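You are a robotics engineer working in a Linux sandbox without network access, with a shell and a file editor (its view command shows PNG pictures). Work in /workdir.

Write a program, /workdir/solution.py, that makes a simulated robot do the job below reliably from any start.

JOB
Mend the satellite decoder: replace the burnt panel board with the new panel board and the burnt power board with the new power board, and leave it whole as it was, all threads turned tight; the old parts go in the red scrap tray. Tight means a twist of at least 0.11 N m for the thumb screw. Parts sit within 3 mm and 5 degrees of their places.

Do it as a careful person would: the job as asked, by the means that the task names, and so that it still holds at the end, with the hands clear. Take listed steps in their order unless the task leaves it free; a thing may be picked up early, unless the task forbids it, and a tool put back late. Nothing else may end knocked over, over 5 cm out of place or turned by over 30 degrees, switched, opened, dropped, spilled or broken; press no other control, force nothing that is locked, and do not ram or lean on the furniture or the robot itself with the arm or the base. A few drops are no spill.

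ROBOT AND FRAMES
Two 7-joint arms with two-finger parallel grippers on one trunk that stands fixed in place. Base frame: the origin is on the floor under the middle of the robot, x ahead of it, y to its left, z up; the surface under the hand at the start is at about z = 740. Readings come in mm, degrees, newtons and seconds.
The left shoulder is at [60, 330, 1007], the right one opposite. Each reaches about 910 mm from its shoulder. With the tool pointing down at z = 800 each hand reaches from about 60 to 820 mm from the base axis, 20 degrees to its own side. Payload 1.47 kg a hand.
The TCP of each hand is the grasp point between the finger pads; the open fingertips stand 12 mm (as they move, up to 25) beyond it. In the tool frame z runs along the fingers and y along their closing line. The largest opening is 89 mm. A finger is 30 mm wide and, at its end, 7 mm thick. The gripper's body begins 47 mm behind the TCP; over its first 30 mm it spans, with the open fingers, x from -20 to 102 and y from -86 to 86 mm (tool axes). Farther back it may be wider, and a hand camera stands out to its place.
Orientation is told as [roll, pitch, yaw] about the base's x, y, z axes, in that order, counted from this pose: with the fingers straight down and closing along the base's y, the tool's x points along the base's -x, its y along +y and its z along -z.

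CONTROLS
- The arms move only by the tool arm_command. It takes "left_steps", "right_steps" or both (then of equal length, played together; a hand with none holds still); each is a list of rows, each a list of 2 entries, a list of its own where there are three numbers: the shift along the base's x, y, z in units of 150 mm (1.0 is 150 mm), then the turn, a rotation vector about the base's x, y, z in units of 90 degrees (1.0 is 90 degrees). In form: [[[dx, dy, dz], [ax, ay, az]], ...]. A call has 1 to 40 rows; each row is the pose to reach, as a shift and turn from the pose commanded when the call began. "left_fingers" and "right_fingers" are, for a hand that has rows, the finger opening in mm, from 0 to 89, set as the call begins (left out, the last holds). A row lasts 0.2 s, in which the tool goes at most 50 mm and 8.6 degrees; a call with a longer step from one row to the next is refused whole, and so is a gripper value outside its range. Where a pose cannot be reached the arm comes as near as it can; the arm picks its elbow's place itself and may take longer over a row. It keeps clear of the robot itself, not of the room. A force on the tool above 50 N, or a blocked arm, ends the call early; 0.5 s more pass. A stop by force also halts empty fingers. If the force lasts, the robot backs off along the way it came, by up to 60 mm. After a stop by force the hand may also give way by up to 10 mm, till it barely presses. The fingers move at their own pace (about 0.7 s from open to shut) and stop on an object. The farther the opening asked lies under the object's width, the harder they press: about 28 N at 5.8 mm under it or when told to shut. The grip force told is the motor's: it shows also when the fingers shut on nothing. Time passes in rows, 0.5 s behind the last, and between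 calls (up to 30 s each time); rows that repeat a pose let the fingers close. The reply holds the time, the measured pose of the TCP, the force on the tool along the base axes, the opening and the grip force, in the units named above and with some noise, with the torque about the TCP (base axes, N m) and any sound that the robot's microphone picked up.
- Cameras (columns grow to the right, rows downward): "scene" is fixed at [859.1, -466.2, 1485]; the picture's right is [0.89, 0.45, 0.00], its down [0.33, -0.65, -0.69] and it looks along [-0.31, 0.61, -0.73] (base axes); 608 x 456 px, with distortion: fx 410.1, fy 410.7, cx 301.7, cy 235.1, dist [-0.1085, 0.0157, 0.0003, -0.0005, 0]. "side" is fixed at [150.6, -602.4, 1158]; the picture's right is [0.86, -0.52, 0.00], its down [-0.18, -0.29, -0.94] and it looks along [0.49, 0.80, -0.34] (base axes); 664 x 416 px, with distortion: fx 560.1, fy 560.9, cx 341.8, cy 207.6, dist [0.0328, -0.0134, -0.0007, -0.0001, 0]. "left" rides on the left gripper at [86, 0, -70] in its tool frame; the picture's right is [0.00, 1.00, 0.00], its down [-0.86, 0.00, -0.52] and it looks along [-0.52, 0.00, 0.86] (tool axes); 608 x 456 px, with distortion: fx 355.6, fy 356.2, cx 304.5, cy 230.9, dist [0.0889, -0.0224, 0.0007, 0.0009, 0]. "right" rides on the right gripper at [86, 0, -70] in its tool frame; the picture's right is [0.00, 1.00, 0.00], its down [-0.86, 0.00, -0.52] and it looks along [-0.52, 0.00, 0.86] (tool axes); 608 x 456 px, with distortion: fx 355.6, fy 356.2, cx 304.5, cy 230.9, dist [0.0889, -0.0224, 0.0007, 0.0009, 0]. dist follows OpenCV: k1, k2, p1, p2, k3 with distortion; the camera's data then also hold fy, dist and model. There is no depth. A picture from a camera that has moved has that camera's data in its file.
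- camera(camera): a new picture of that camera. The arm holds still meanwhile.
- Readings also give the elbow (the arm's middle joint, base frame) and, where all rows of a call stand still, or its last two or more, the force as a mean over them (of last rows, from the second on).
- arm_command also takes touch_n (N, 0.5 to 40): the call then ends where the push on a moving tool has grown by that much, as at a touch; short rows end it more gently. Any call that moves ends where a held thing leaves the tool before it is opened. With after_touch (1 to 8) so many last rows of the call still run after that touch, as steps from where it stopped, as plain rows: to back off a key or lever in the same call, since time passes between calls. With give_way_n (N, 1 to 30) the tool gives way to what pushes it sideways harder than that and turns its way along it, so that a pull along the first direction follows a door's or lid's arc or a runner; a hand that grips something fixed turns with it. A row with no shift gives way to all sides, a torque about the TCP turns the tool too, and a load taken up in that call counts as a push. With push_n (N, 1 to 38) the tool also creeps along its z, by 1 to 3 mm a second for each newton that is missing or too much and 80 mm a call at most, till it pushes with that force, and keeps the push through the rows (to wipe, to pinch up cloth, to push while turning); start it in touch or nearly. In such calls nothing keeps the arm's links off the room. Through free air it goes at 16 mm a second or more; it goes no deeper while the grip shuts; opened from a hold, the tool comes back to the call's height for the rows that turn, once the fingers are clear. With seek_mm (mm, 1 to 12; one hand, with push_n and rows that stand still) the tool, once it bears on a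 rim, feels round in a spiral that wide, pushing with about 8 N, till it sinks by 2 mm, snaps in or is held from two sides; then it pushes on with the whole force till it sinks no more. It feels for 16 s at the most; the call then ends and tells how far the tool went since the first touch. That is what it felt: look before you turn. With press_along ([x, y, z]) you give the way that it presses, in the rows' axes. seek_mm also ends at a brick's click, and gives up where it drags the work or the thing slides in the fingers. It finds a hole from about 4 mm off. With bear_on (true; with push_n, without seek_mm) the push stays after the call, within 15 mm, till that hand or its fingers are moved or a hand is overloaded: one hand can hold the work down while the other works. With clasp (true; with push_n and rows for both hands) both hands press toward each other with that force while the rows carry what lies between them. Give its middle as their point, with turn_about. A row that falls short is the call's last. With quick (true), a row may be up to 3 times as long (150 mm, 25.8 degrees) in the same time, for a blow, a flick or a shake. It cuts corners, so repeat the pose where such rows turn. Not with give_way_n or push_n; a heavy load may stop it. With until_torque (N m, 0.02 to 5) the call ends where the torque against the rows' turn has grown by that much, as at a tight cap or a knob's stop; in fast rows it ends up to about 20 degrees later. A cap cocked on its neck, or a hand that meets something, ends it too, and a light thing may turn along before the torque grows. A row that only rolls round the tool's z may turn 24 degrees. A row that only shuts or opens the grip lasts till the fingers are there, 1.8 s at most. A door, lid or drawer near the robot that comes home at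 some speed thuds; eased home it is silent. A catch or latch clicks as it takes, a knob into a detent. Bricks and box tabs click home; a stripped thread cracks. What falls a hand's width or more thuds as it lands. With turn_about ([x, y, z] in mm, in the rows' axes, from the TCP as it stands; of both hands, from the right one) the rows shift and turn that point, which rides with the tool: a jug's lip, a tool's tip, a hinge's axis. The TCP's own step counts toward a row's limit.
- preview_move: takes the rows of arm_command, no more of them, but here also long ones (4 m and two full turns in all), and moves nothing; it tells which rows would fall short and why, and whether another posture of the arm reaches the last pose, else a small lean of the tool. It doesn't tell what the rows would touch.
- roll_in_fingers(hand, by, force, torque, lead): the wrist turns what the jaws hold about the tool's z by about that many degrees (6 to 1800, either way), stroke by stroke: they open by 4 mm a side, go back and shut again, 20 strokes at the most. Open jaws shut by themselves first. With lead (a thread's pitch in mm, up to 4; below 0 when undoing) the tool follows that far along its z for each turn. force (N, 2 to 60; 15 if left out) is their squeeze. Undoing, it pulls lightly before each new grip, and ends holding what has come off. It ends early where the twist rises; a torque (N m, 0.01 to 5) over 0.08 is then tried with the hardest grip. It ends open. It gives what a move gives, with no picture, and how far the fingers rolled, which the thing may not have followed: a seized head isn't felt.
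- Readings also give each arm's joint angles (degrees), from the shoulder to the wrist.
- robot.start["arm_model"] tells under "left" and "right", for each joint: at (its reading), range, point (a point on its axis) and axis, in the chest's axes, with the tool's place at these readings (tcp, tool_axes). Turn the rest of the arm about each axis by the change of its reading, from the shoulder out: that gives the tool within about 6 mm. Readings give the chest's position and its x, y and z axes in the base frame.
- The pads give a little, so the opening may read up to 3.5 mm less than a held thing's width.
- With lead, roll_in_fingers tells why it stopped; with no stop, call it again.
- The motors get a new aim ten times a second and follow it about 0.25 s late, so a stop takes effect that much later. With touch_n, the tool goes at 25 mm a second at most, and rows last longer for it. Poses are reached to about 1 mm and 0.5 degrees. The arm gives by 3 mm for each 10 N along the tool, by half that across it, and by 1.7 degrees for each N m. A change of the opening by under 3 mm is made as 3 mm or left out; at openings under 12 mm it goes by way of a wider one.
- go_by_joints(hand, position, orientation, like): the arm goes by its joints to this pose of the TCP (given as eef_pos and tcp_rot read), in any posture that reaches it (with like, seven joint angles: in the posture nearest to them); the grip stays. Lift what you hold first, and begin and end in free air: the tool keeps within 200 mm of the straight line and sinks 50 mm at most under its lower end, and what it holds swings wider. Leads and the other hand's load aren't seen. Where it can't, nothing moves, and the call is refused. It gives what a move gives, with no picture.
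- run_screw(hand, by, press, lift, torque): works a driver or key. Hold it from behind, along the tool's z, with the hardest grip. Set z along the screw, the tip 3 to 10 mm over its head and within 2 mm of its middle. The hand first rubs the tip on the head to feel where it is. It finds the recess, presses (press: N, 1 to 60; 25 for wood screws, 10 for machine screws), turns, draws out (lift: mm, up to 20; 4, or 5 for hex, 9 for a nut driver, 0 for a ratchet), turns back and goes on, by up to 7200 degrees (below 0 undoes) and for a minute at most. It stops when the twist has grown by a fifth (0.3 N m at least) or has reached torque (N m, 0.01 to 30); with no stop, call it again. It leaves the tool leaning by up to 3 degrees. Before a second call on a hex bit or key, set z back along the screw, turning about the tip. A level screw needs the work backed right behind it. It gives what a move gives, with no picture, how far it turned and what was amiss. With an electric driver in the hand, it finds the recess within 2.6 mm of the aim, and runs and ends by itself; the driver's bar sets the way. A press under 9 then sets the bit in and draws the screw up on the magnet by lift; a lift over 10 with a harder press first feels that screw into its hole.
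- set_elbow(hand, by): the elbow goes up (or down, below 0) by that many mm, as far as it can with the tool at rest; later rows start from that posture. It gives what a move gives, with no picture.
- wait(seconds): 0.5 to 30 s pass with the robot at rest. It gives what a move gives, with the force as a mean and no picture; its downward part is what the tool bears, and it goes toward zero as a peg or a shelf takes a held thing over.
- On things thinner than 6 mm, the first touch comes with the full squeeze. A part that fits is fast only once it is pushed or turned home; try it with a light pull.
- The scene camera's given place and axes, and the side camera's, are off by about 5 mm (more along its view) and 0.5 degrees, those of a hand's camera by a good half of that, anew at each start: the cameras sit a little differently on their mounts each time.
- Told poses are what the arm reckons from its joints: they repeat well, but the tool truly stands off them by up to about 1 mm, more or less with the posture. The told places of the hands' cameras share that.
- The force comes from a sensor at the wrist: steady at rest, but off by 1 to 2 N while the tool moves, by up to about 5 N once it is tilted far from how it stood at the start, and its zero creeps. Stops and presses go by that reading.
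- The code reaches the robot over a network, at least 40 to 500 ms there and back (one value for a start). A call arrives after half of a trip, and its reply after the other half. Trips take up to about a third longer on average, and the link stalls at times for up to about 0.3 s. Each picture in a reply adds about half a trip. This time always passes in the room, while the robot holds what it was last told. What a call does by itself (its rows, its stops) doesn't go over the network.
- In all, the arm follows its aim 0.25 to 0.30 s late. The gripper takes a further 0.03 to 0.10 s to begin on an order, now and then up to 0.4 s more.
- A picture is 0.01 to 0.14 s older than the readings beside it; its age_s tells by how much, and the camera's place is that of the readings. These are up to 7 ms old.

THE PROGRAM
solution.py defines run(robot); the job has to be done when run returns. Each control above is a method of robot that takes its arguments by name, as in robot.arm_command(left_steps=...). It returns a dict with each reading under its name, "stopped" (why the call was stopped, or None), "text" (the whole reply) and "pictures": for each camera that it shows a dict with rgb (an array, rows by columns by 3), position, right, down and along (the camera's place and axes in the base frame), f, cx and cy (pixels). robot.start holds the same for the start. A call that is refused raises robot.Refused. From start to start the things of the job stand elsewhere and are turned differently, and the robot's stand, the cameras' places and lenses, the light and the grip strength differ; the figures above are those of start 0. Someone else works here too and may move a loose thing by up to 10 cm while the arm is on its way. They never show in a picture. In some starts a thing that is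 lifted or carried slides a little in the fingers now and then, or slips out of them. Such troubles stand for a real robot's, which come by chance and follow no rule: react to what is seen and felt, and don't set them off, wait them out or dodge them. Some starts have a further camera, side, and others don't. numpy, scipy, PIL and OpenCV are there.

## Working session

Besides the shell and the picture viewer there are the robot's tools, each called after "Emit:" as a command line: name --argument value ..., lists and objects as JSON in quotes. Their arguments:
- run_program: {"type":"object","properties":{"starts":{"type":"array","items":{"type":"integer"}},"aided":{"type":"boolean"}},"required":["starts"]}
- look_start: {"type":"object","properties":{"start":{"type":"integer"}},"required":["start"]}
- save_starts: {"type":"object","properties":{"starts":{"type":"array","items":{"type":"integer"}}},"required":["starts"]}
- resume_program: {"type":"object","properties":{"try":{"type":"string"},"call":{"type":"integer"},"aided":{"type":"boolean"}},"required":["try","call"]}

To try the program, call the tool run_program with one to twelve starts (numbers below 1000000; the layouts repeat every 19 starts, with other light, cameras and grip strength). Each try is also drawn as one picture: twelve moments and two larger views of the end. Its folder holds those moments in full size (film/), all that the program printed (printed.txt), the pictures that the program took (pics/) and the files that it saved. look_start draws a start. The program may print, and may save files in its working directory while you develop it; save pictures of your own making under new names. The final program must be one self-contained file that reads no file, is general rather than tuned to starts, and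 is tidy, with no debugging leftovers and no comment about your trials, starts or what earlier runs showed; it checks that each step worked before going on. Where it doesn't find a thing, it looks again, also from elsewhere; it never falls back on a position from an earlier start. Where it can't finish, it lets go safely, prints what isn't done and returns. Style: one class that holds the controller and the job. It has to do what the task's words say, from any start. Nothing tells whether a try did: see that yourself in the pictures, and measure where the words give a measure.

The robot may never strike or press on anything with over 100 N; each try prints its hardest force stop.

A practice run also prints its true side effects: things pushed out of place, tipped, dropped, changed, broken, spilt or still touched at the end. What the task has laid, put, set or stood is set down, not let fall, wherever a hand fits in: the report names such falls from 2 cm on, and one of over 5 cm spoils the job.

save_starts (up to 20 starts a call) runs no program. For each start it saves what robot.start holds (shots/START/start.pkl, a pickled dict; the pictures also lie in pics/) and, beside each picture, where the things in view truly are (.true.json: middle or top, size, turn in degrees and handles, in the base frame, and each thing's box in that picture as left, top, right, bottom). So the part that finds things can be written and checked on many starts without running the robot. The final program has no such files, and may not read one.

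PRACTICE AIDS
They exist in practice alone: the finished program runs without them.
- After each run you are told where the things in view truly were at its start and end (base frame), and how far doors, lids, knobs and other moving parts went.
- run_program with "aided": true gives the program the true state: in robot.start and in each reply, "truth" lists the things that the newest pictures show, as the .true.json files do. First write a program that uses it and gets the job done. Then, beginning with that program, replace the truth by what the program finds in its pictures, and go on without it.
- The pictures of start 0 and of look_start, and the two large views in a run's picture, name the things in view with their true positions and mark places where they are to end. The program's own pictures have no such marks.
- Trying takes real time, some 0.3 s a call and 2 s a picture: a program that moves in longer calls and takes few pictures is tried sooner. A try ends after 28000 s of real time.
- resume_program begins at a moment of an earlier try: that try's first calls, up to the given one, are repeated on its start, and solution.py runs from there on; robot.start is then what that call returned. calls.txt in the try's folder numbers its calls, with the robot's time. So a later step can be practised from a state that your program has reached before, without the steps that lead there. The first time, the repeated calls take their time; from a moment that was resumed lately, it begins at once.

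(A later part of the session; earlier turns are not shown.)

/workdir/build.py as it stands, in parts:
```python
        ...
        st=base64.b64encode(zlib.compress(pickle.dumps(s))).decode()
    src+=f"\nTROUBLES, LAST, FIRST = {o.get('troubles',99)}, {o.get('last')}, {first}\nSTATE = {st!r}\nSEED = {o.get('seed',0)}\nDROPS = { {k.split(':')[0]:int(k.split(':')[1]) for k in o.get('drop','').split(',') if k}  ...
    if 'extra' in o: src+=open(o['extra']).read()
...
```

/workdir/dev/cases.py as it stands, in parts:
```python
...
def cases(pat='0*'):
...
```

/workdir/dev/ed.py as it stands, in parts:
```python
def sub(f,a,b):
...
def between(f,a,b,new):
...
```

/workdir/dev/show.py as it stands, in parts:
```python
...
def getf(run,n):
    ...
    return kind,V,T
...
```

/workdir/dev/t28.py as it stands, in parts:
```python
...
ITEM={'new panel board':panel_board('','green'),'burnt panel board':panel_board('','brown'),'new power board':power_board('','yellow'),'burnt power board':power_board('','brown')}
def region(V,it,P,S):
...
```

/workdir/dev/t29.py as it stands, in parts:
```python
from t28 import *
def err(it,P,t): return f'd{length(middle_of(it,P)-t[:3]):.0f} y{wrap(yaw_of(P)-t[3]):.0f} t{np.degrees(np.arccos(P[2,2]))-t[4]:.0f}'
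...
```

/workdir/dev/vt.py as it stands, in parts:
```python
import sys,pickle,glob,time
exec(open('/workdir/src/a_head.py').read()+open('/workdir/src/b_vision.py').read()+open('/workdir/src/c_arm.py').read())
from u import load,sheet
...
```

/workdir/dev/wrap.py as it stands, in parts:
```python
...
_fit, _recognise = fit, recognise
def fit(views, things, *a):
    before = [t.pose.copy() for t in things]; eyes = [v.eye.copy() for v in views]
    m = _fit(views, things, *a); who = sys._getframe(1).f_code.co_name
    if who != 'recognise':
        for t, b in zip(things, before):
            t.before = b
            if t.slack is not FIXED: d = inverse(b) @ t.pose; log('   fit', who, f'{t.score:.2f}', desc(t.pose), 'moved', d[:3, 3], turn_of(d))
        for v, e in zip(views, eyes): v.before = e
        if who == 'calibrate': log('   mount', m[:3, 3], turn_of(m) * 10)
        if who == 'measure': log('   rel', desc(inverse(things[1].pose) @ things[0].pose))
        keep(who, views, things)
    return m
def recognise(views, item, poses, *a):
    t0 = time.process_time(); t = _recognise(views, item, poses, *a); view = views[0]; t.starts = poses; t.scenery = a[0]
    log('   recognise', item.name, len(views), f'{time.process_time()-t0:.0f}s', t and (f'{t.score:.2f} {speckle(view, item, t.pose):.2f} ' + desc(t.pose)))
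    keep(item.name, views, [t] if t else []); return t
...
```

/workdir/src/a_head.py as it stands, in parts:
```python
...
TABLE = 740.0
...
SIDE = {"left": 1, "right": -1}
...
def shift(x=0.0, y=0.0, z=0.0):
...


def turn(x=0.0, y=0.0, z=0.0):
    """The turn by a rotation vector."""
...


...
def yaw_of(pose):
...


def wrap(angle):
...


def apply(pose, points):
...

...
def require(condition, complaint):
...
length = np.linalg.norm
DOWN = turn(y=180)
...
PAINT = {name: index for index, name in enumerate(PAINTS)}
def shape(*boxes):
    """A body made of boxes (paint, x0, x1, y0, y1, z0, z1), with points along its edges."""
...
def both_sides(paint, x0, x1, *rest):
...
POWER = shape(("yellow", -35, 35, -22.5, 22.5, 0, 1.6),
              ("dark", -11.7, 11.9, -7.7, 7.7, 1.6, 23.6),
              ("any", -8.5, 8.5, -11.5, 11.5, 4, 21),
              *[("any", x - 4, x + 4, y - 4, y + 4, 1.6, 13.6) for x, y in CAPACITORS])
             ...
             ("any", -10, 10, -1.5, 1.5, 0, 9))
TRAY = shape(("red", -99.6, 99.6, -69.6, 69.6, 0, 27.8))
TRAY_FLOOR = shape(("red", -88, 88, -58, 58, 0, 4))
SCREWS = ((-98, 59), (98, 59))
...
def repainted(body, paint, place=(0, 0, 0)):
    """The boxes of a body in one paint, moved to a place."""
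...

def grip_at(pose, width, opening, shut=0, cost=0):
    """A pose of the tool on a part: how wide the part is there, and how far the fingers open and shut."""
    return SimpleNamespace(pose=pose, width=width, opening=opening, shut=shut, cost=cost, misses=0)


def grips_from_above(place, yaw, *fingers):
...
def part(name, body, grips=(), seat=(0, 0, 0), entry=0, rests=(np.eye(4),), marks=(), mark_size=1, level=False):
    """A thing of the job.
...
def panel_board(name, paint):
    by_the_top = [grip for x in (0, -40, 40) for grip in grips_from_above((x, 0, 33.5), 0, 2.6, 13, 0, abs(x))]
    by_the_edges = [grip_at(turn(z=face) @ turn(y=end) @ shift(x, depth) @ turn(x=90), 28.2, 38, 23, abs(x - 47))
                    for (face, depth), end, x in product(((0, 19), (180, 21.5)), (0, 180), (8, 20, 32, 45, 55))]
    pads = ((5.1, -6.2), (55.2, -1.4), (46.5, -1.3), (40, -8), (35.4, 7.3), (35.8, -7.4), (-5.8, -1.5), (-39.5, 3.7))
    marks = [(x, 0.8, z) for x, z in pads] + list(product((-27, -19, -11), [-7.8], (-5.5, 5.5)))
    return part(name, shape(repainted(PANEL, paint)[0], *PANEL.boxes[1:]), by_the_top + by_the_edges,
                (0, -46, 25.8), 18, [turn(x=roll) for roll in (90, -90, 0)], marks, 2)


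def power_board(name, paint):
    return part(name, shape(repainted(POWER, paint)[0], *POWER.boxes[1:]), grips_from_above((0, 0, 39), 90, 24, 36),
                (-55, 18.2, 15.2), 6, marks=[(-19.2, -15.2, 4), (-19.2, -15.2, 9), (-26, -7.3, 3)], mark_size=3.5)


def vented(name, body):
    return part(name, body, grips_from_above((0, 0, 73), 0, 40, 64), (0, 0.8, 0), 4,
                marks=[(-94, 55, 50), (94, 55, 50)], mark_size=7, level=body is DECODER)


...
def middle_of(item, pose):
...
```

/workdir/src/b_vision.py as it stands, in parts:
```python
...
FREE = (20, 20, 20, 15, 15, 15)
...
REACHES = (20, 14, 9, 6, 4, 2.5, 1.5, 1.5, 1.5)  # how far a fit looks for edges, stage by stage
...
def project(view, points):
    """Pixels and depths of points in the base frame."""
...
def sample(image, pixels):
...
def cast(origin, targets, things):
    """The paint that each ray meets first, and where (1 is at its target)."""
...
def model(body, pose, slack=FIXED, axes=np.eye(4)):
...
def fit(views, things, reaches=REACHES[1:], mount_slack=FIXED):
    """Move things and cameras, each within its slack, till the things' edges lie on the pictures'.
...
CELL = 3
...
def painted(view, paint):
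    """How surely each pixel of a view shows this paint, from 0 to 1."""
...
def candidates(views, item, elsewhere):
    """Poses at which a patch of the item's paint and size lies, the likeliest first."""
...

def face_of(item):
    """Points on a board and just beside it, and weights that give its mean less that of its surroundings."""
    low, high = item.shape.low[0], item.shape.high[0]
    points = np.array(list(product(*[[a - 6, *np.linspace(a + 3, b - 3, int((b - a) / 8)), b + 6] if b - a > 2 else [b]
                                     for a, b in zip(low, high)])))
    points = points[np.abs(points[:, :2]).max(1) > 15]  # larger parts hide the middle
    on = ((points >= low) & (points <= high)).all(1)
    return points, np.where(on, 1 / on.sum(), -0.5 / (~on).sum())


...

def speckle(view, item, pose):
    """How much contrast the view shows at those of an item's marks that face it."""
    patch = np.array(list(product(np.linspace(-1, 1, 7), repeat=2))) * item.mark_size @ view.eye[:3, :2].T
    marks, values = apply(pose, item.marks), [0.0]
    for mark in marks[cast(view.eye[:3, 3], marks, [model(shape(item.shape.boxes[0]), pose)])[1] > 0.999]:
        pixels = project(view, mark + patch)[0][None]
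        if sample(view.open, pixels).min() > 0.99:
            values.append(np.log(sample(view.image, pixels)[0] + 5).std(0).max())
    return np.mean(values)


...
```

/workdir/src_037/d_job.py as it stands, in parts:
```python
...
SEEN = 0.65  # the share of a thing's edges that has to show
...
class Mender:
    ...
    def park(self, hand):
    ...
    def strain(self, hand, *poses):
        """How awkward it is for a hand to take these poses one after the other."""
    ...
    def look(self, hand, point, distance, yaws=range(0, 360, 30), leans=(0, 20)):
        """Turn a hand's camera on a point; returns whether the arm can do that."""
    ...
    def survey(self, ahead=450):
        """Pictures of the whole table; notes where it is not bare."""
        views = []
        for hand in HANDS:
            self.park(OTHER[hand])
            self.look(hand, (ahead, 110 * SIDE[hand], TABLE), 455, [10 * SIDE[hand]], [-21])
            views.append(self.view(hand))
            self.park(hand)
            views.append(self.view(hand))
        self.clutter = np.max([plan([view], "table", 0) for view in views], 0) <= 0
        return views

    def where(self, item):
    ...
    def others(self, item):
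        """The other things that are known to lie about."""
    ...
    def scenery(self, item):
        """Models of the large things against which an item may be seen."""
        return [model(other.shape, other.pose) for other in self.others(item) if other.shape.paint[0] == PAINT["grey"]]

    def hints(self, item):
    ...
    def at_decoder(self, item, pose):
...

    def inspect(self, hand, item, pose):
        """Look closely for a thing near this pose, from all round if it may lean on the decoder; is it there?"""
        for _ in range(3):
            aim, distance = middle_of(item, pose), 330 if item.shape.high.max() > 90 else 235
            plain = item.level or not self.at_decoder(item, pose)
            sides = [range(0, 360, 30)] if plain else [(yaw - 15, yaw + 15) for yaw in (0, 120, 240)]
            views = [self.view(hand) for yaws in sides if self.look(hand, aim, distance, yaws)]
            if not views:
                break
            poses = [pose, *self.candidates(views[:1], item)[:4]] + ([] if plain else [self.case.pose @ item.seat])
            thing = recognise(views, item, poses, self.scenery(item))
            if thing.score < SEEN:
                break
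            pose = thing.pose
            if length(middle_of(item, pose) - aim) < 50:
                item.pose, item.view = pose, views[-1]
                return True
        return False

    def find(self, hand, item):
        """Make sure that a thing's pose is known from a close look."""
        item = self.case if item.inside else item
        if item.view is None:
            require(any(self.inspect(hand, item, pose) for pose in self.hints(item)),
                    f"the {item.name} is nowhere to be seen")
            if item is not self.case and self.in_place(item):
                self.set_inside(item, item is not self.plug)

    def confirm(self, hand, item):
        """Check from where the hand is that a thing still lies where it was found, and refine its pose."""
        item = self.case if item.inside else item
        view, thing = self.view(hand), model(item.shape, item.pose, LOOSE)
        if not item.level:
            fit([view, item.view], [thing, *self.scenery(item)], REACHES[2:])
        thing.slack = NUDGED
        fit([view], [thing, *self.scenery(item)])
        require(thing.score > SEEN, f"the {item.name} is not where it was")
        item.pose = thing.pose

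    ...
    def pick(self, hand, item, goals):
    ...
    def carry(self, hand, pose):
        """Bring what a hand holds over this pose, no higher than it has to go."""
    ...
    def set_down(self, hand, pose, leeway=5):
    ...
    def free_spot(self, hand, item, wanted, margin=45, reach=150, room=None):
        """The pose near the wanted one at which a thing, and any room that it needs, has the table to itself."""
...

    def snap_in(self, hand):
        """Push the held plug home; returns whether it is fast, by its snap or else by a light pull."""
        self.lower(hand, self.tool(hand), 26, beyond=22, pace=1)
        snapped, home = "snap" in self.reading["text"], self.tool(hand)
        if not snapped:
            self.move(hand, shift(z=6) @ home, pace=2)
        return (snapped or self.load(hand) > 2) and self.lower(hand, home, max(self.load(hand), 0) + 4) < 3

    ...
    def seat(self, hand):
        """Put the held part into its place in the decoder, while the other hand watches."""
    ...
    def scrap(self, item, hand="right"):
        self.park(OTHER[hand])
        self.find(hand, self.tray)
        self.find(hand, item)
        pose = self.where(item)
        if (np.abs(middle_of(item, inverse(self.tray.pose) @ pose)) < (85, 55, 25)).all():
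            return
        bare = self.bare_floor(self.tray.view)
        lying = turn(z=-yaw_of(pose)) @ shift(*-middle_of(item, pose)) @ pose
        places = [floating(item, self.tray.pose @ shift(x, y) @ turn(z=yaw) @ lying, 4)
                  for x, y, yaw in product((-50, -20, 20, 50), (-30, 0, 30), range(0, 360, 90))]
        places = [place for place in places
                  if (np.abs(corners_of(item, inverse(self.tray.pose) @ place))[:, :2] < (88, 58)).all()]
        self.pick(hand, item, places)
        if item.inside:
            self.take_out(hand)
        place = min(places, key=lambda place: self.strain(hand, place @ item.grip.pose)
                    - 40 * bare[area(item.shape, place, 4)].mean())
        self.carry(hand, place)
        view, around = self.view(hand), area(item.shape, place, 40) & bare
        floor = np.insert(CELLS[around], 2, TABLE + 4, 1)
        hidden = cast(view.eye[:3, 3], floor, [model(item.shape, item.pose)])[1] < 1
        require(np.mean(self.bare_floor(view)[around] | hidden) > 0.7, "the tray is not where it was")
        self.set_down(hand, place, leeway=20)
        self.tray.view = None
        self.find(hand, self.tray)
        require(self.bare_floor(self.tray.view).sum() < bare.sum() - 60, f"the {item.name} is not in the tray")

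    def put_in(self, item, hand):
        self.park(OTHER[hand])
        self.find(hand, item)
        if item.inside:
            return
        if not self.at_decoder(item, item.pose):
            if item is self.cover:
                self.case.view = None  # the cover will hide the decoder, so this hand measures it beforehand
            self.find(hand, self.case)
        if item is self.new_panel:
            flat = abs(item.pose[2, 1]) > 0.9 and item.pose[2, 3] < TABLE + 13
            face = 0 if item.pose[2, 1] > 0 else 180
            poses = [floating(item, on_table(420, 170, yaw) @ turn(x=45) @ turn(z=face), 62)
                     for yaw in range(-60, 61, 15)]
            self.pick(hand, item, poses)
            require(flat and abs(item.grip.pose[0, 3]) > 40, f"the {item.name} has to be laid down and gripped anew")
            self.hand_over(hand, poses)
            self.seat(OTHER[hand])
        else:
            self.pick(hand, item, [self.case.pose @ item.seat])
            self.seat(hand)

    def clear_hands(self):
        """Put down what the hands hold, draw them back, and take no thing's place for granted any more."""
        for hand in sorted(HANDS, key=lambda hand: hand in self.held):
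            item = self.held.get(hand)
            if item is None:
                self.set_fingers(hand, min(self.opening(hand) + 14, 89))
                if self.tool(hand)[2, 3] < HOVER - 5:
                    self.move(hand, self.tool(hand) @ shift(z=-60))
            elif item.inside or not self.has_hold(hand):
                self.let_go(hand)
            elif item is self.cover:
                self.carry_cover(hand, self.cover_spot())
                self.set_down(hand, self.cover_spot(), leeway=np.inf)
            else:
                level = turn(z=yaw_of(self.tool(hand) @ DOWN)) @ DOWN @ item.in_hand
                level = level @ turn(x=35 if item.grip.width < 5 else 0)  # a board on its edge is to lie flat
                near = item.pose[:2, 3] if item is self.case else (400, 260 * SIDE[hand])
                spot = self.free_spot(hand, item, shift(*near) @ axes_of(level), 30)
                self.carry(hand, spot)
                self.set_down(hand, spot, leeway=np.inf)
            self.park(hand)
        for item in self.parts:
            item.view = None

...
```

```bash
cd /workdir && cat > /tmp/e.py <<'E'
from ed import *
sub('a','''TRAY = shape(("red", -99.6, 99.6, -69.6, 69.6, 0, 27.8))
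''','''TRAY = shape(("red", -97, 97, -67, 67, 0, 3),
             *both_sides("red", 97, 99.6, -69.6, 69.6, 0, 27.8),
             *[("red", -99.6, 99.6, 67 * side, 69.6 * side, 0, 27.8) for side in (1, -1)])
''')
sub('a','''def grip_at(pose, width, opening, shut=0, cost=0):
    """A pose of the tool on a part: how wide the part is there, and how far the fingers open and shut."""
    return SimpleNamespace(pose=pose, width=width, opening=opening, shut=shut, cost=cost, misses=0)
''','''def grip_at(pose, width, opening, shut=0, cost=0, lean=np.eye(4)):
    """A pose of the tool on a part, the part's width there, and how far the fingers open and shut.

    lean: how the tool has to lean so that the part comes to lie flat when it is laid aside.
    """
    return SimpleNamespace(pose=pose, width=width, opening=opening, shut=shut, cost=cost, lean=lean, misses=0)
''')
sub('a','''    by_the_top = [grip for x in (0, -40, 40) for grip in grips_from_above((x, 0, 33.5), 0, 2.6, 13, 0, abs(x))]
''','''    by_the_top = [grip for x in (0, -40, 40)
                  for grip in grips_from_above((x, 0, 33.5), 0, 2.6, 13, 0, abs(x), turn(x=35))]
''')
between('a','def power_board(','def vented(','''def power_board(name, paint):
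    by_the_transformer = grips_from_above((0, 0, 39), 90, 24, 36)
    by_the_ends = [grip_at(turn(z=end) @ turn(y=roll) @ shift(z=13) @ DOWN, 70, 84, 65, 3 * roll, turn(y=50))
                   for end, roll in product((90, -90), range(60, 200, 10))]
    return part(name, shape(repainted(POWER, paint)[0], *POWER.boxes[1:]), by_the_transformer + by_the_ends,
                (-55, 18.2, 15.2), 6, marks=[(-19.2, -15.2, 4), (-19.2, -15.2, 9), (-26, -7.3, 3)], mark_size=3.5)


''')
between('b','def face_of(','def speckle(','')
open('/workdir/src/b_vision.py','a').write('''

def face_of(board):
    """Points on a board and just beside it, with weights that set the board's mean against its surroundings'."""
    low, high = board.shape.low[0], board.shape.high[0]
    rows = [[a - 6, *np.linspace(a + 3, b - 3, int((b - a) / 8)), b + 6] if b - a > 2 else [b]
            for a, b in zip(low, high)]
    points = np.array([point for point in product(*rows) if np.abs(point[:2]).max() > 15])  # parts hide the middle
    on = ((points >= low) & (points <= high)).all(1)
    return points, np.where(on, 1 / on.sum(), -0.5 / (~on).sum())


def votes_for(views, paint, points, scenery):
    """Whether the views show a paint at these points, from -1 to 1; at most 0 where the scenery has that paint."""
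    votes, seen = -0.5, 1
    for view in views:
        pixels = project(view, points)[0]
        behind, depth = np.reshape(cast(view.eye[:3, 3], points.reshape(-1, 3), scenery), (2, *pixels.shape[:2]))
        visible = sample(view.open, pixels) * (depth > 0.985)
        votes += visible * (np.where(behind == PAINT[paint], 1, 2) * sample(painted(view, paint), pixels) - 1)
        seen += visible
    return votes / seen


def strewn(views, board, near, scenery):
    """Poses round a point, however tilted, at which a board covers a patch of its paint in all the views."""
    space = np.mgrid[-120:120:CELL, -120:120:CELL, -3:87:CELL].transpose(1, 2, 3, 0) + (*near[:2], TABLE)
    votes = votes_for(views, board.paint, space.reshape(len(space), -1, 3), scenery).reshape(space.shape[:3])
    votes, (points, weights) = ndimage.gaussian_filter(votes, 0.7), face_of(board)

    def match(guesses):
        turned = Rotation.from_euler("xyz", guesses[:, 3:], degrees=True).as_matrix() @ apply(board.rests[0], points).T
        cells = (turned + (guesses[:, :3] - space[0, 0, 0])[..., None]).swapaxes(0, 1) / CELL
        tilts = length(guesses[:, 3:5], axis=1)
        return ndimage.map_coordinates(votes, cells, order=1, cval=-0.5) @ weights - tilts / 600

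    random = np.random.default_rng(0)
    places = random.choice(space.reshape(-1, 3)[np.argsort(votes, None)[-6000:]], 20000)
    guesses = np.c_[places, random.normal(0, (35, 15, 360), places.shape)]
    guesses = guesses[np.argsort(match(guesses))[-400:]]
    for scale in np.linspace(1.5, 0.2, 80):
        tries = guesses + scale * random.normal(0, (3, 3, 3, 8, 4, 3), guesses.shape)
        guesses = np.where((match(tries) > match(guesses))[:, None], tries, guesses)
    matches = match(guesses)
    for _ in range(3):
        *place, roll, pitch, yaw = guesses[matches.argmax()]
        matches[length(guesses[:, :3] - place, axis=1) < 25] -= 1
        yield shift(*place) @ turn(z=yaw) @ turn(y=pitch) @ turn(x=roll) @ board.rests[0]


def recognise_fallen(views, board, poses, scenery):
    """The model of a board, lying any way up, that best fits the views by its edges, its paint and its marks."""
    (points, weights), things = face_of(board), []
    for pose, flip in product([*poses, *strewn(views, board, poses[0][:3, 3], scenery)], 180 * np.eye(4, 3)):
        thing = model(board.shape, pose @ turn(*flip), FREE)
        fit(views, [thing, *scenery], REACHES[2:])
        paint = votes_for(views, board.paint, apply(thing.pose, points)[None], scenery)[0] @ weights
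        marks = np.mean([speckle(view, board, thing.pose) for view in views])
        thing.score = (thing.score + paint) / 2 + marks - 0.15
        things.append(thing)
    return max(things, key=lambda thing: thing.score)
''')
sub('d','''        """Models of the large things against which an item may be seen."""
        return [model(other.shape, other.pose) for other in self.others(item) if other.shape.paint[0] == PAINT["grey"]]
''','''        return [model(other.shape, other.pose) for other in self.others(item)]
''')
between('d','    def inspect(','    def find(','''    def inspect(self, hand, item, pose):
        """Look closely for a thing near this pose, from all round if it may not lie flat; is it there?"""
        for _ in range(3):
            aim, distance = middle_of(item, pose), 330 if item.shape.high.max() > 90 else 235
            fallen = item in self.boards and item.in_hand is not None
            plain = item.level or not (fallen or self.at_decoder(item, pose))
            sides = [range(0, 360, 30)] if plain else [(yaw - 15, yaw + 15) for yaw in (0, 120, 240)]
            views = [self.view(hand) for yaws in sides if self.look(hand, aim, distance, yaws)]
            if not views:
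                break
            poses = [pose] if plain else [pose, self.case.pose @ item.seat]
            if fallen and len(views) > 1:
                thing = recognise_fallen(views, item, poses, self.scenery(item))
            else:
                thing = recognise(views, item, poses + self.candidates(views[:1], item)[:4], self.scenery(item))
            if thing.score < SEEN:
                break
            pose = thing.pose
            if length(middle_of(item, pose) - aim) < 50:
                item.pose, item.view = pose, views[-1]
                return True
        return False

''')
sub('d','fallen = item in self.boards and','fallen = "board" in item.name and')
sub('d','''        require(thing.score > SEEN, f"the {item.name} is not where it was")
''','''        require(thing.score > (0.5 if item.paint == "brown" else SEEN), f"the {item.name} is not where it was")
''')
sub('d','- 40 * bare[','- 400 * bare[')
sub('d','''            self.pick(hand, item, [self.case.pose @ item.seat])
            self.seat(hand)
''','''            self.pick(hand, item, [self.case.pose @ item.seat, *([item.pose] if item.pose[2, 2] < 0.7 else [])])
            require(item.grip.pose[2, 2] < -0.9, f"the {item.name} has to be stood upright and gripped anew")
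            self.seat(hand)
''')
between('d','                level = turn(z=yaw_of(self.tool(hand) @ DOWN))','            self.park(hand)','''                self.lay_aside(hand)
''')
sub('d','''    def snap_in(self''','''    def lay_aside(self, hand):
        """Put the held thing down on a free part of the table, so that it can be taken up afresh."""
        item, tool = self.held[hand], self.tool(hand)
        near = tool[:2, 3] if item is self.case else (400, 260 * SIDE[hand])
        goals = [shift(*near, TABLE + 70) @ turn(z=yaw_of(tool @ DOWN) + yaw) @ item.grip.lean @ DOWN
                 for yaw in ([0] if item is self.case else range(0, 360, 30))]
        spot = self.free_spot(hand, item, min(goals, key=lambda goal: self.strain(hand, goal)) @ item.in_hand)
        self.carry(hand, spot)
        self.set_down(hand, spot, leeway=np.inf)

    def snap_in(self''')
sub('/workdir/dev/wrap.py','''def recognise(views, item, poses, *a):
    t0 = time.process_time(); t = _recognise(views, item, poses, *a);''','''_fallen = recognise_fallen
def recognise_fallen(*a): return recognise(*a, f=_fallen)
def recognise(views, item, poses, *a, f=_recognise):
    t0 = time.process_time(); t = f(views, item, poses, *a);''')
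sub('/workdir/dev/wrap.py',"if who != 'recognise':","if 'recognise' not in who:")
E
PYTHONPATH=$PYTHONPATH:/workdir/dev python /tmp/e.py && cd dev && cat > t30.py <<'E'
from t29 import *
for r,n,k,t,b in cases():
    if len(sys.argv)>1 and not any(a in f'{r}:{n}' for a in sys.argv[1:]): continue
    _,V,T=getf(r,n); it=ITEM[k]; S=T[0].scenery; t0=time.time()
    m=recognise_fallen(V,it,[T[0].starts[0],S[0].pose@it.seat],S)
    print(r,n,k[:9],f'aim {length(T[0].starts[0][:2,3]-t[:2]):.0f} {m.score:.2f} reg {region(V,it,m.pose,S):.2f} sp {np.mean([speckle(v,it,m.pose) for v in V]):.2f}',err(it,m.pose,t),f'{time.time()-t0:.0f}s',flush=True)
E
(python t30.py 031_start9 031_start8 031_start33 031_start11 > /tmp/o1 &  python t30.py 037_start42:1 037_start5 037_start6 029_start1:190 031_start34:347 029_start3:170 030_ > /tmp/o2; wait); cat /tmp/o1 /tmp/o2
```

```text
031_start11 223 burnt pow aim 4 0.93 reg 0.66 sp 0.37 d5 y1 t-0 28s
031_start11 263 new power aim 36 1.03 reg 0.55 sp 0.46 d1 y0 t0 29s
031_start33 238 burnt pow aim 13 0.77 reg 0.37 sp 0.37 d5 y-0 t-0 28s
031_start33 260 burnt pow aim 11 0.93 reg 0.70 sp 0.33 d5 y0 t-0 26s
031_start8 456 burnt pow aim 94 0.78 reg 0.52 sp 0.36 d24 y-2 t34 29s
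031_start9 318 burnt pow aim 280 0.40 reg 0.12 sp 0.24 d194 y-17 t59 26s
031_start9 329 burnt pow aim 280 0.40 reg -0.00 sp 0.34 d267 y25 t12 21s
031_start9 367 burnt pow aim 280 0.27 reg 0.04 sp 0.17 d196 y-1 t43 28s
031_start9 373 burnt pow aim 143 0.49 reg 0.38 sp 0.17 d13 y4 t66 25s
031_start9 384 burnt pow aim 280 0.29 reg 0.07 sp 0.15 d205 y-178 t77 27s
031_start9 422 burnt pow aim 280 0.29 reg 0.20 sp 0.20 d200 y-2 t40 25s
031_start9 433 burnt pow aim 280 0.36 reg 0.11 sp 0.15 d197 y-177 t69 14s
031_start9 444 burnt pow aim 280 0.43 reg 0.09 sp 0.23 d205 y-177 t64 13s
031_start9 519 burnt pow aim 280 0.30 reg 0.10 sp 0.17 d263 y71 t31 12s
029_start1 190 new panel aim 2 0.93 reg 0.65 sp 0.28 d1 y0 t-0 26s
029_start3 170 new panel aim 11 1.08 reg 0.98 sp 0.24 d2 y-0 t-1 31s
030_start34 189 new panel aim 11 1.00 reg 0.90 sp 0.21 d2 y-0 t-0 26s
030_start34 209 new panel aim 15 1.05 reg 0.94 sp 0.24 d2 y0 t-1 22s
031_start34 347 new power aim 62 1.08 reg 0.75 sp 0.40 d8 y-0 t-1 20s
037_start42 138 burnt pan aim 54 0.89 reg 0.62 sp 0.37 d2 y0 t2 23s
037_start42 144 burnt pan aim 72 0.94 reg 0.78 sp 0.36 d2 y-2 t-0 28s
037_start42 162 burnt pan aim 103 0.97 reg 0.83 sp 0.35 d3 y0 t-1 28s
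037_start42 168 burnt pan aim 87 0.98 reg 0.78 sp 0.37 d2 y0 t-1 25s
037_start42 186 burnt pan aim 99 1.00 reg 0.80 sp 0.37 d2 y-0 t-1 26s
037_start53 237 new power aim 1 1.10 reg 0.62 sp 0.45 d1 y-0 t0 23s
037_start63 231 new power aim 12 1.09 reg 0.69 sp 0.44 d1 y-0 t1 17s
```

```bash
cd /workdir && cat > /tmp/e.py <<'E'
from ed import *
s=open('/workdir/src/b_vision.py').read(); i=s.index('    (points, weights), things = face_of(board), []')
open('/workdir/src/b_vision.py','w').write(s[:i]+'''    poses, (points, weights) = [*poses, *strewn(views, board, poses[0][:3, 3], scenery)], face_of(board)
    things = [model(board.shape, pose @ turn(*flip), FREE) for pose, flip in product(poses, 180 * np.eye(4, 3))]
    for thing in things:
        fit(views, [thing, *scenery], REACHES[2:])
    votes = votes_for(views, board.paint, np.array([apply(thing.pose, points) for thing in things]), scenery)
    for thing, paint in zip(things, votes @ weights):
        thing.score = (thing.score + paint) / 2 + np.mean([speckle(view, board, thing.pose) for view in views]) - 0.15
    return max(things, key=lambda thing: thing.score)
''')
E
PYTHONPATH=$PYTHONPATH:/workdir/dev python /tmp/e.py && cd dev && python t30.py 031_start11 && cat t7.py | head -30 && python t7.py | tail -25; cd .. && python build.py dev troubles=16 drop=burnt_panel:1,new_panel:1,burnt_power:2,new_power:1 seed=3; cat dev/rep.py
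```

```text
031_start11 223 burnt pow aim 4 0.93 reg 0.66 sp 0.37 d5 y1 t-0 11s
031_start11 263 new power aim 36 1.03 reg 0.55 sp 0.46 d1 y0 t0 10s
from t2 import *
print(np.abs(MOUNT-CAMERA).max())
none=np.zeros(CELLS.shape[:2],bool); ims=[]
for s in range(19):
    V,T=data(s); S=[V[k] for k in ('s0','s1','s2','s3')]; out=f'{s:2d}'; t0=time.time()
    for n,k,item in (('dec','dec',vented('d',DECODER)),('pa','np',panel_board('p','green')),('pw','nw',power_board('w','yellow')),('tr','s2',part('t',TRAY))):
        c=candidates(S,item,none); d=c[0][:2,3]-T[n].pose[:2,3]; out+=f' | {len(c)} {length(d):3.0f} {(yaw_of(c[0])-yaw_of(T[n].pose)+90)%180-90:3.0f}'
        if k in V:
            c=candidates([V[k]],item,none); b=recognise([V[k]],item,c[:4]); d=b.pose@inverse(T[n].pose)
            m=shift(*middle_of(item,b.pose))
            out+=f' > {length((b.pose-T[n].pose)[:3,3]):3.0f} {length(turn_of(d)):3.0f} {b.score:.2f} {speckle(V[k],item,b.pose):.2f} {speckle(V[k],item,m@turn(z=180)@inverse(m)@b.pose):.2f}'
        else: out+=' '*25
    print(out,f'{time.time()-t0:.1f}s')
    ims.append(((plan(S,'table',0)+1)*127).astype(np.uint8))
sheet(ims,4,'a')
6.123233995736766e-17
 0 | 3   2   2                          | 9   0  -2 >   5   1 1.00 0.25 0.04 | 2   2   8 >   0   1 0.86 0.35 0.12 | 3   2   0 >   5 180 0.90 0.00 0.00 3.8s
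 1 | 3   3   0 >   3   0 1.00 0.20 0.03 | 9   2   2 >   2   0 1.00 0.25 0.04 | 2   2  -3 >   3   0 0.92 0.31 0.16 | 3   2   0 >   3 179 0.85 0.00 0.00 4.5s
 2 | 3   4   0 >   2   0 0.97 0.23 0.06 | 9   6  -2 >   5   1 1.00 0.23 0.03 | 2   8   1 >   6   1 0.93 0.26 0.15 | 3   4   0 >   6 179 0.87 0.00 0.00 4.5s
 3 | 3   1   2 >   2   0 1.00 0.23 0.04 | 9   4  -3 >   3   1 1.00 0.27 0.05 | 2   3   2 >   3   0 0.92 0.43 0.13 | 3   2   0 >   3 180 0.79 0.00 0.00 4.4s
 4 | 3   4  -3 >   5   0 1.00 0.23 0.03 | 9   1  -2 >   6   1 1.00 0.26 0.04 | 2   4  -6 >   5   0 0.94 0.32 0.15 | 3   3   0 >   3 180 0.87 0.00 0.00 4.3s
 5 | 3   4   3 >   2   1 1.00 0.23 0.03 | 9   5   3 >   4   0 1.00 0.20 0.03 | 2   8   5 >   3   0 0.89 0.36 0.11 | 3   4   0 >   6 180 0.87 0.00 0.00 4.3s
 6 | 3   5  -1 >   5   0 1.00 0.28 0.03 | 9   3   3 >   3   0 1.00 0.24 0.04 | 2   1  10 >   4   0 0.93 0.36 0.13 | 3   4   0 >   9 179 0.85 0.00 0.00 4.3s
 7 | 3   3   4 >   8   0 1.00 0.20 0.02 | 9  11  -2 >   8   0 1.00 0.26 0.05 | 2   8  -1 >   9   1 0.93 0.31 0.16 | 3   8   0 >   5 179 0.84 0.00 0.00 4.3s
 8 | 3   8  -2                          | 9   4   4 >   5   1 1.00 0.28 0.04 | 2   4   7 >   2   0 0.88 0.38 0.12 | 3   1   0 >   7 180 0.90 0.00 0.00 3.6s
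 9 | 3   5  -2 >   4   0 1.00 0.24 0.03 | 9   1  -5 >   1   1 1.00 0.23 0.04 | 2   6   4 >   1   0 0.91 0.29 0.15 | 3   2   0 >   6 179 0.89 0.00 0.00 4.2s
10 | 3   1   1 >   2   0 1.00 0.21 0.03 | 9   3   6 >   2   0 1.00 0.25 0.04 | 2   8   0 >   3   0 0.92 0.35 0.14 | 3   7   0 >   6 179 0.85 0.00 0.00 4.1s
11 | 3   3   3 >   4   0 1.00 0.17 0.03 | 9   5   3 >   7   0 1.00 0.28 0.05 | 2   6  -6 >   8   0 0.96 0.40 0.13 | 3  10   0 >   5 180 0.86 0.00 0.00 4.0s
12 | 3   3   3                          | 9   2   4 >   2   1 1.00 0.26 0.03 | 2   4   7 >   0   1 0.91 0.37 0.16 | 3   8   0 >   4 180 0.90 0.00 0.00 3.3s
13 | 3   4   3 >   1   0 1.00 0.24 0.09 | 9   3   1 >   5   1 1.00 0.26 0.05 | 2   6   1 >   6   1 0.90 0.32 0.13 | 3   1   0 >   8 180 0.91 0.00 0.00 3.9s
14 | 3   3   4 >   3   0 1.00 0.18 0.02 | 9   2  -4 >   3   1 1.00 0.26 0.04 | 2   6   1 >   1   1 0.92 0.37 0.12 | 3   8   0 >   5 179 0.85 0.00 0.00 4.1s
15 | 3   6   1 >   2   2 1.00 0.26 0.02 | 9   3  -4 >   4   0 1.00 0.25 0.05 | 2   5  -5 >   4   0 0.94 0.40 0.14 | 3   2   0 >   4 180 0.86 0.00 0.00 4.0s
16 | 3   4   3 >   3   2 1.00 0.22 0.07 | 9   3   1 >   7   1 1.00 0.29 0.06 | 2   6   1 >   7   0 0.95 0.39 0.12 | 3   4   0 >   6 180 0.86 0.00 0.00 4.1s
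17 | 3   4  -1 >   2   0 1.00 0.21 0.03 | 9   2   1 >   3   1 1.00 0.27 0.03 | 2  11   2 >   3   0 0.94 0.34 0.15 | 2   3   0 >   5 179 0.80 0.00 0.00 4.2s
18 | 3   3  -3 >   4   0 1.00 0.22 0.06 | 9   1  -2 >   2   0 1.00 0.26 0.04 | 2   3   5 >   1   0 0.93 0.44 0.13 | 3   3   0 >   4 180 0.76 0.00 0.00 4.2s
import sys,re,glob,numpy as np
N={'cover':'vented cover','decoder':'decoder base'}
for f in sorted(sum([glob.glob(f'/workdir/runs/{r}*/log.txt') if 'start' not in r else [f'/workdir/runs/{r}/log.txt'] for r in sys.argv[1:]],[]),key=lambda f:(f.split('_start')[0],int(f.split('_start')[1].split('/')[0]))):
    T={};out=[]
    def rel(k):
        if k not in T: return '?'
        b=T['decoder base'][0]; a=np.radians(b[3]); R=np.array([[np.cos(a),np.sin(a)],[-np.sin(a),np.cos(a)]])
        return ' '.join('(%d %d z%d y%d t%s)'%(*R@(np.array(v[:2])-b[:2]),v[2]-740,(v[3]-b[3]+180)%360-180,v[4]) for v in T[k])
    pend=None
    for l in open(f):
        m=re.match(r'\s+T (.*?) (\[.*)',l)
        if m: T[m[1]]=eval(m[2])
        if l.startswith('DROP'): pend='DROP'
        if 'left the tool' in l and not pend: pend='SLIP'
        if l.startswith('Traceback'): out.append('CRASH')
        if l.startswith('!!!!!'):
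            n=l.split()[1]; t=re.sub(r'^.*?\(.|.\)$','',l.strip())
            if pend:
                it=t.split('of the ')[-1]; out.append(f'\n     {n} {pend} {it} {rel(N.get(it,it))}'+(' scr '+rel('thumb screw') if it=='cover' else '')); pend=None
            else:
                for a,b in (('the ',''),('new panel board','NP'),('new power board','NW'),('burnt panel board','OP'),('burnt power board','OW'),('something is in way of fingers at','BLOCK'),(' has to be laid down and gripped anew',' LAY'),(' hand has no proper hold of',' NOHOLD'),(' is not where it was',' MOVED'),(' is nowhere to be seen',' UNSEEN')): t=t.replace(a,b)
                out.append(f'{n} {t[:50]};')
    print(f.split('/')[3],open(f.replace('log.txt','printed.txt')).read()[:22].strip(),'|',*out)
```

Emit:
run_program --starts '[65,66,67,68,69,70,71,72]' --aided true

```text
start 65: the program ran to its end; ended at 676 s after 305 calls; force stops 0; side effects: none; picture: runs/039_start65/film.png
truly, at the start (base frame, mm): decoder base middle [621.0, 140.0, 763.0], turned -124.0 degrees; new power board middle [423.0, 182.0, 752.0], turned 113.0 degrees; new panel board middle [679.0, 433.0, 744.0], turned 68.0 degrees; vented cover middle [622.0, 140.0, 774.0], turned -124.0 degrees; thumb screw middle [724.0, 189.0, 789.0], turned -124.0 degrees; thumb screw middle [615.0, 26.0, 789.0], turned -124.0 degrees; red scrap tray top [650.0, -210.0, 744.0], turned -90.0 degrees; scrap tray middle [650.0, -210.0, 754.0], turned -90.0 degrees
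truly, at the end (base frame, mm): decoder base middle [457.0, -21.0, 763.0], turned -90.0 degrees; new power board middle [423.0, 182.0, 752.0], turned 113.0 degrees; new panel board middle [425.0, 9.0, 751.0], turned -117.0 degrees; vented cover middle [626.0, 14.0, 764.0], turned -90.0 degrees; link plug middle [473.0, -240.0, 745.0], turned -90.0 degrees; thumb screw middle [682.0, 113.0, 779.0], turned -50.0 degrees; thumb screw middle [683.0, -83.0, 779.0], turned -46.0 degrees; burnt panel board middle [599.0, -231.0, 748.0], turned -90.0 degrees; burnt power board middle [484.0, 39.0, 765.0], turned -111.0 degrees; red scrap tray top [650.0, -210.0, 744.0], turned -90.0 degrees; control board middle [390.0, -595.0, 756.0], turned -90.0 degrees; scrap tray middle [650.0, -210.0, 754.0], turned -90.0 degrees; fence unit panel middle [565.0, -650.0, 766.0], turned -90.0 degrees
Not done: fit the new panel board; put the link plug back; put the burnt power board in the tray; fit the new power board; put the cover back; tighten thumb screw 1; tighten thumb screw 2; put the decoder back where it stood; draw the hands clear
clock 676.4 calls 305

start 66: the program ran to its end; ended at 765 s after 327 calls; force stops 0; side effects: none; picture: runs/039_start66/film.png
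truly, at the start (base frame, mm): decoder base middle [515.0, -5.0, 763.0], turned -76.0 degrees; new power board middle [507.0, 449.0, 752.0], turned 38.0 degrees; new panel board middle [444.0, 244.0, 745.0], turned -25.0 degrees; vented cover middle [515.0, -5.0, 774.0], turned -76.0 degrees; thumb screw middle [547.0, 103.0, 789.0], turned -76.0 degrees; thumb screw middle [594.0, -87.0, 789.0], turned -76.0 degrees; red scrap tray top [650.0, -310.0, 744.0], turned -90.0 degrees; scrap tray middle [650.0, -310.0, 754.0], turned -90.0 degrees
truly, at the end (base frame, mm): decoder base middle [453.0, -20.0, 763.0], turned -90.0 degrees; new power board middle [507.0, 449.0, 752.0], turned 38.0 degrees; new panel board middle [419.0, -7.0, 751.0], turned -103.0 degrees; vented cover middle [627.0, -19.0, 764.0], turned -90.0 degrees; link plug middle [475.0, -239.0, 745.0], turned -90.0 degrees; thumb screw middle [683.0, 80.0, 779.0], turned -53.0 degrees; thumb screw middle [683.0, -116.0, 779.0], turned -41.0 degrees; burnt panel board middle [612.0, -332.0, 748.0], turned -92.0 degrees; burnt power board middle [471.0, 36.0, 766.0], turned -90.0 degrees; red scrap tray top [650.0, -310.0, 744.0], turned -90.0 degrees; scrap tray middle [650.0, -310.0, 754.0], turned -90.0 degrees
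Not done: fit the new panel board; put the link plug back; put the burnt power board in the tray; fit the new power board; put the cover back; tighten thumb screw 1; tighten thumb screw 2; put the decoder back where it stood; draw the hands clear
clock 764.5 calls 327

start 67: the program ran to its end; ended at 1156 s after 501 calls; force stops 0; side effects: none; picture: runs/039_start67/film.png
truly, at the start (base frame, mm): decoder base middle [604.0, 33.0, 763.0], turned -49.0 degrees; new power board middle [450.0, 481.0, 752.0], turned 42.0 degrees; new panel board middle [419.0, 274.0, 744.0], turned 156.0 degrees; vented cover middle [604.0, 33.0, 774.0], turned -49.0 degrees; thumb screw middle [583.0, 144.0, 789.0], turned -49.0 degrees; thumb screw middle [711.0, -4.0, 789.0], turned -49.0 degrees; red scrap tray top [700.0, -260.0, 744.0], turned -90.0 degrees; scrap tray middle [700.0, -260.0, 754.0], turned -90.0 degrees
truly, at the end (base frame, mm): decoder base middle [605.0, 31.0, 763.0], turned -48.0 degrees; new power board middle [582.0, 83.0, 766.0], turned -49.0 degrees; new panel board middle [567.0, -3.0, 765.0], turned -48.0 degrees; vented cover middle [606.0, 32.0, 774.0], turned -48.0 degrees; thumb screw middle [584.0, 142.0, 789.0], turned -45.0 degrees; thumb screw middle [713.0, -5.0, 789.0], turned -48.0 degrees; burnt panel board middle [671.0, -238.0, 748.0], turned 90.0 degrees; burnt power board middle [727.0, -282.0, 756.0], turned -91.0 degrees; red scrap tray top [701.0, -259.0, 744.0], turned -90.0 degrees; control board middle [440.0, -645.0, 756.0], turned -90.0 degrees; scrap tray middle [701.0, -259.0, 754.0], turned -90.0 degrees
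The decoder is mended.
clock 1156.1 calls 501

start 68: the program ran to its end; ended at 839 s after 352 calls; force stops 0; side effects: none; picture: runs/039_start68/film.png
truly, at the start (base frame, mm): decoder base middle [567.0, 87.0, 763.0], turned -63.0 degrees; new power board middle [471.0, 303.0, 752.0], turned 156.0 degrees; new panel board middle [627.0, 281.0, 744.0], turned 9.0 degrees; vented cover middle [567.0, 87.0, 774.0], turned -63.0 degrees; thumb screw middle [574.0, 200.0, 789.0], turned -63.0 degrees; thumb screw middle [662.0, 26.0, 789.0], turned -63.0 degrees; red scrap tray top [700.0, -210.0, 744.0], turned -90.0 degrees; scrap tray middle [700.0, -210.0, 754.0], turned -90.0 degrees
truly, at the end (base frame, mm): decoder base middle [568.0, 86.0, 763.0], turned -63.0 degrees; new power board middle [558.0, 143.0, 766.0], turned -63.0 degrees; new panel board middle [522.0, 63.0, 765.0], turned -63.0 degrees; vented cover middle [568.0, 88.0, 774.0], turned -63.0 degrees; thumb screw middle [575.0, 200.0, 789.0], turned -61.0 degrees; thumb screw middle [663.0, 25.0, 789.0], turned -63.0 degrees; burnt panel board middle [653.0, -189.0, 748.0], turned -91.0 degrees; burnt power board middle [700.0, -190.0, 756.0], turned 90.0 degrees; red scrap tray top [700.0, -210.0, 744.0], turned -90.0 degrees; control board middle [440.0, -595.0, 756.0], turned -90.0 degrees
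The decoder is mended.
clock 838.8 calls 352

start 69: the program ran to its end; ended at 1057 s after 431 calls; force stops 0; side effects: none; picture: runs/039_start69/film.png
truly, at the start (base frame, mm): decoder base middle [656.0, 67.0, 763.0], turned -81.0 degrees; new power board middle [724.0, 311.0, 752.0], turned -109.0 degrees; new panel board middle [630.0, 520.0, 744.0], turned 80.0 degrees; vented cover middle [657.0, 67.0, 774.0], turned -81.0 degrees; thumb screw middle [698.0, 173.0, 789.0], turned -81.0 degrees; thumb screw middle [728.0, -21.0, 789.0], turned -81.0 degrees; red scrap tray top [700.0, -210.0, 744.0], turned -90.0 degrees
truly, at the end (base frame, mm): decoder base middle [657.0, 67.0, 763.0], turned -81.0 degrees; new power board middle [665.0, 124.0, 766.0], turned -81.0 degrees; new panel board middle [606.0, 58.0, 765.0], turned -81.0 degrees; vented cover middle [658.0, 68.0, 774.0], turned -81.0 degrees; thumb screw middle [698.0, 173.0, 789.0], turned -82.0 degrees; thumb screw middle [729.0, -21.0, 789.0], turned -77.0 degrees; burnt panel board middle [669.0, -176.0, 748.0], turned 90.0 degrees; burnt power board middle [729.0, -191.0, 756.0], turned -90.0 degrees; red scrap tray top [700.0, -210.0, 744.0], turned -90.0 degrees; control board middle [440.0, -595.0, 756.0], turned -90.0 degrees
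The decoder is mended.
clock 1056.7 calls 431

start 70: the program ran to its end; ended at 1038 s after 436 calls; force stops 0; side effects: none; picture: runs/039_start70/film.png
truly, at the start (base frame, mm): decoder base middle [563.0, 54.0, 763.0], turned -135.0 degrees; new power board middle [641.0, 292.0, 752.0], turned -7.0 degrees; new panel board middle [591.0, 509.0, 744.0], turned -121.0 degrees; vented cover middle [563.0, 54.0, 774.0], turned -135.0 degrees; thumb screw middle [673.0, 84.0, 789.0], turned -135.0 degrees; thumb screw middle [535.0, -56.0, 789.0], turned -135.0 degrees; red scrap tray top [650.0, -210.0, 744.0], turned -90.0 degrees; scrap tray middle [650.0, -210.0, 754.0], turned -90.0 degrees
truly, at the end (base frame, mm): decoder base middle [562.0, 54.0, 763.0], turned -135.0 degrees; new power board middle [612.0, 82.0, 766.0], turned -134.0 degrees; new panel board middle [525.0, 90.0, 765.0], turned -135.0 degrees; vented cover middle [563.0, 54.0, 774.0], turned -135.0 degrees; thumb screw middle [672.0, 84.0, 789.0], turned -130.0 degrees; thumb screw middle [534.0, -56.0, 789.0], turned -128.0 degrees; burnt panel board middle [602.0, -231.0, 748.0], turned -91.0 degrees; burnt power board middle [629.0, -150.0, 756.0], turned -1.0 degrees; red scrap tray top [650.0, -210.0, 744.0], turned -90.0 degrees; control board middle [390.0, -595.0, 756.0], turned -90.0 degrees; scrap tray middle [650.0, -210.0, 754.0], turned -90.0 degrees; fence unit panel middle [565.0, -650.0, 766.0], turned -90.0 degrees
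The decoder is mended.
clock 1038.2 calls 436

start 71: the program ran to its end; ended at 614 s after 269 calls; force stops 0; side effects: none; picture: runs/039_start71/film.png
truly, at the start (base frame, mm): decoder base middle [575.0, 34.0, 763.0], turned -76.0 degrees; new power board middle [506.0, 463.0, 752.0], turned 149.0 degrees; new panel board middle [366.0, 250.0, 744.0], turned 64.0 degrees; vented cover middle [576.0, 34.0, 774.0], turned -76.0 degrees; thumb screw middle [607.0, 143.0, 789.0], turned -76.0 degrees; thumb screw middle [655.0, -47.0, 789.0], turned -76.0 degrees; red scrap tray top [650.0, -260.0, 744.0], turned -90.0 degrees; scrap tray middle [650.0, -260.0, 754.0], turned -90.0 degrees
truly, at the end (base frame, mm): decoder base middle [451.0, -21.0, 763.0], turned -90.0 degrees; new power board middle [506.0, 463.0, 752.0], turned 149.0 degrees; new panel board middle [366.0, 250.0, 744.0], turned 64.0 degrees; vented cover middle [627.0, -20.0, 764.0], turned -90.0 degrees; link plug middle [461.0, -238.0, 745.0], turned -88.0 degrees; thumb screw middle [684.0, 79.0, 779.0], turned -52.0 degrees; thumb screw middle [685.0, -117.0, 779.0], turned -44.0 degrees; burnt panel board middle [515.0, -188.0, 744.0], turned -110.0 degrees; burnt power board middle [468.0, 35.0, 766.0], turned -90.0 degrees; red scrap tray top [650.0, -260.0, 744.0], turned -90.0 degrees; scrap tray middle [650.0, -260.0, 754.0], turned -90.0 degrees; control board middle [390.0, -645.0, 756.0], turned -90.0 degrees
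Not done: put the burnt panel board in the tray; fit the new panel board; put the link plug back; put the burnt power board in the tray; fit the new power board; put the cover back; tighten thumb screw 1; tighten thumb screw 2; put the decoder back where it stood; draw the hands clear
clock 613.6 calls 269

start 72: the program ran to its end; ended at 1392 s after 566 calls; force stops 0; side effects: none; picture: runs/039_start72/film.png
truly, at the start (base frame, mm): decoder base middle [588.0, 8.0, 763.0], turned -85.0 degrees; new power board middle [644.0, 185.0, 752.0], turned 11.0 degrees; new panel board middle [493.0, 323.0, 748.0], turned -170.0 degrees; vented cover middle [589.0, 9.0, 774.0], turned -85.0 degrees; thumb screw middle [638.0, 111.0, 789.0], turned -85.0 degrees; thumb screw middle [654.0, -85.0, 789.0], turned -85.0 degrees; red scrap tray top [650.0, -260.0, 744.0], turned -90.0 degrees; scrap tray middle [650.0, -260.0, 754.0], turned -90.0 degrees
truly, at the end (base frame, mm): decoder base middle [451.0, -22.0, 763.0], turned -91.0 degrees; new power board middle [644.0, 185.0, 752.0], turned 11.0 degrees; new panel board middle [493.0, 323.0, 748.0], turned -170.0 degrees; vented cover middle [627.0, -25.0, 764.0], turned -91.0 degrees; link plug middle [474.0, -240.0, 745.0], turned -90.0 degrees; thumb screw middle [685.0, 72.0, 779.0], turned -52.0 degrees; thumb screw middle [683.0, -123.0, 779.0], turned -50.0 degrees; burnt panel board middle [457.0, -58.0, 756.0], turned -103.0 degrees; red scrap tray top [650.0, -260.0, 744.0], turned -90.0 degrees; scrap tray middle [650.0, -260.0, 754.0], turned -90.0 degrees; control board middle [390.0, -645.0, 756.0], turned -90.0 degrees
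Not done: put the burnt panel board in the tray; fit the new panel board; put the link plug back; put the burnt power board in the tray; fit the new power board; put the cover back; tighten thumb screw 1; tighten thumb screw 2; put the decoder back where it stood; draw the hands clear
clock 1391.7 calls 566
```

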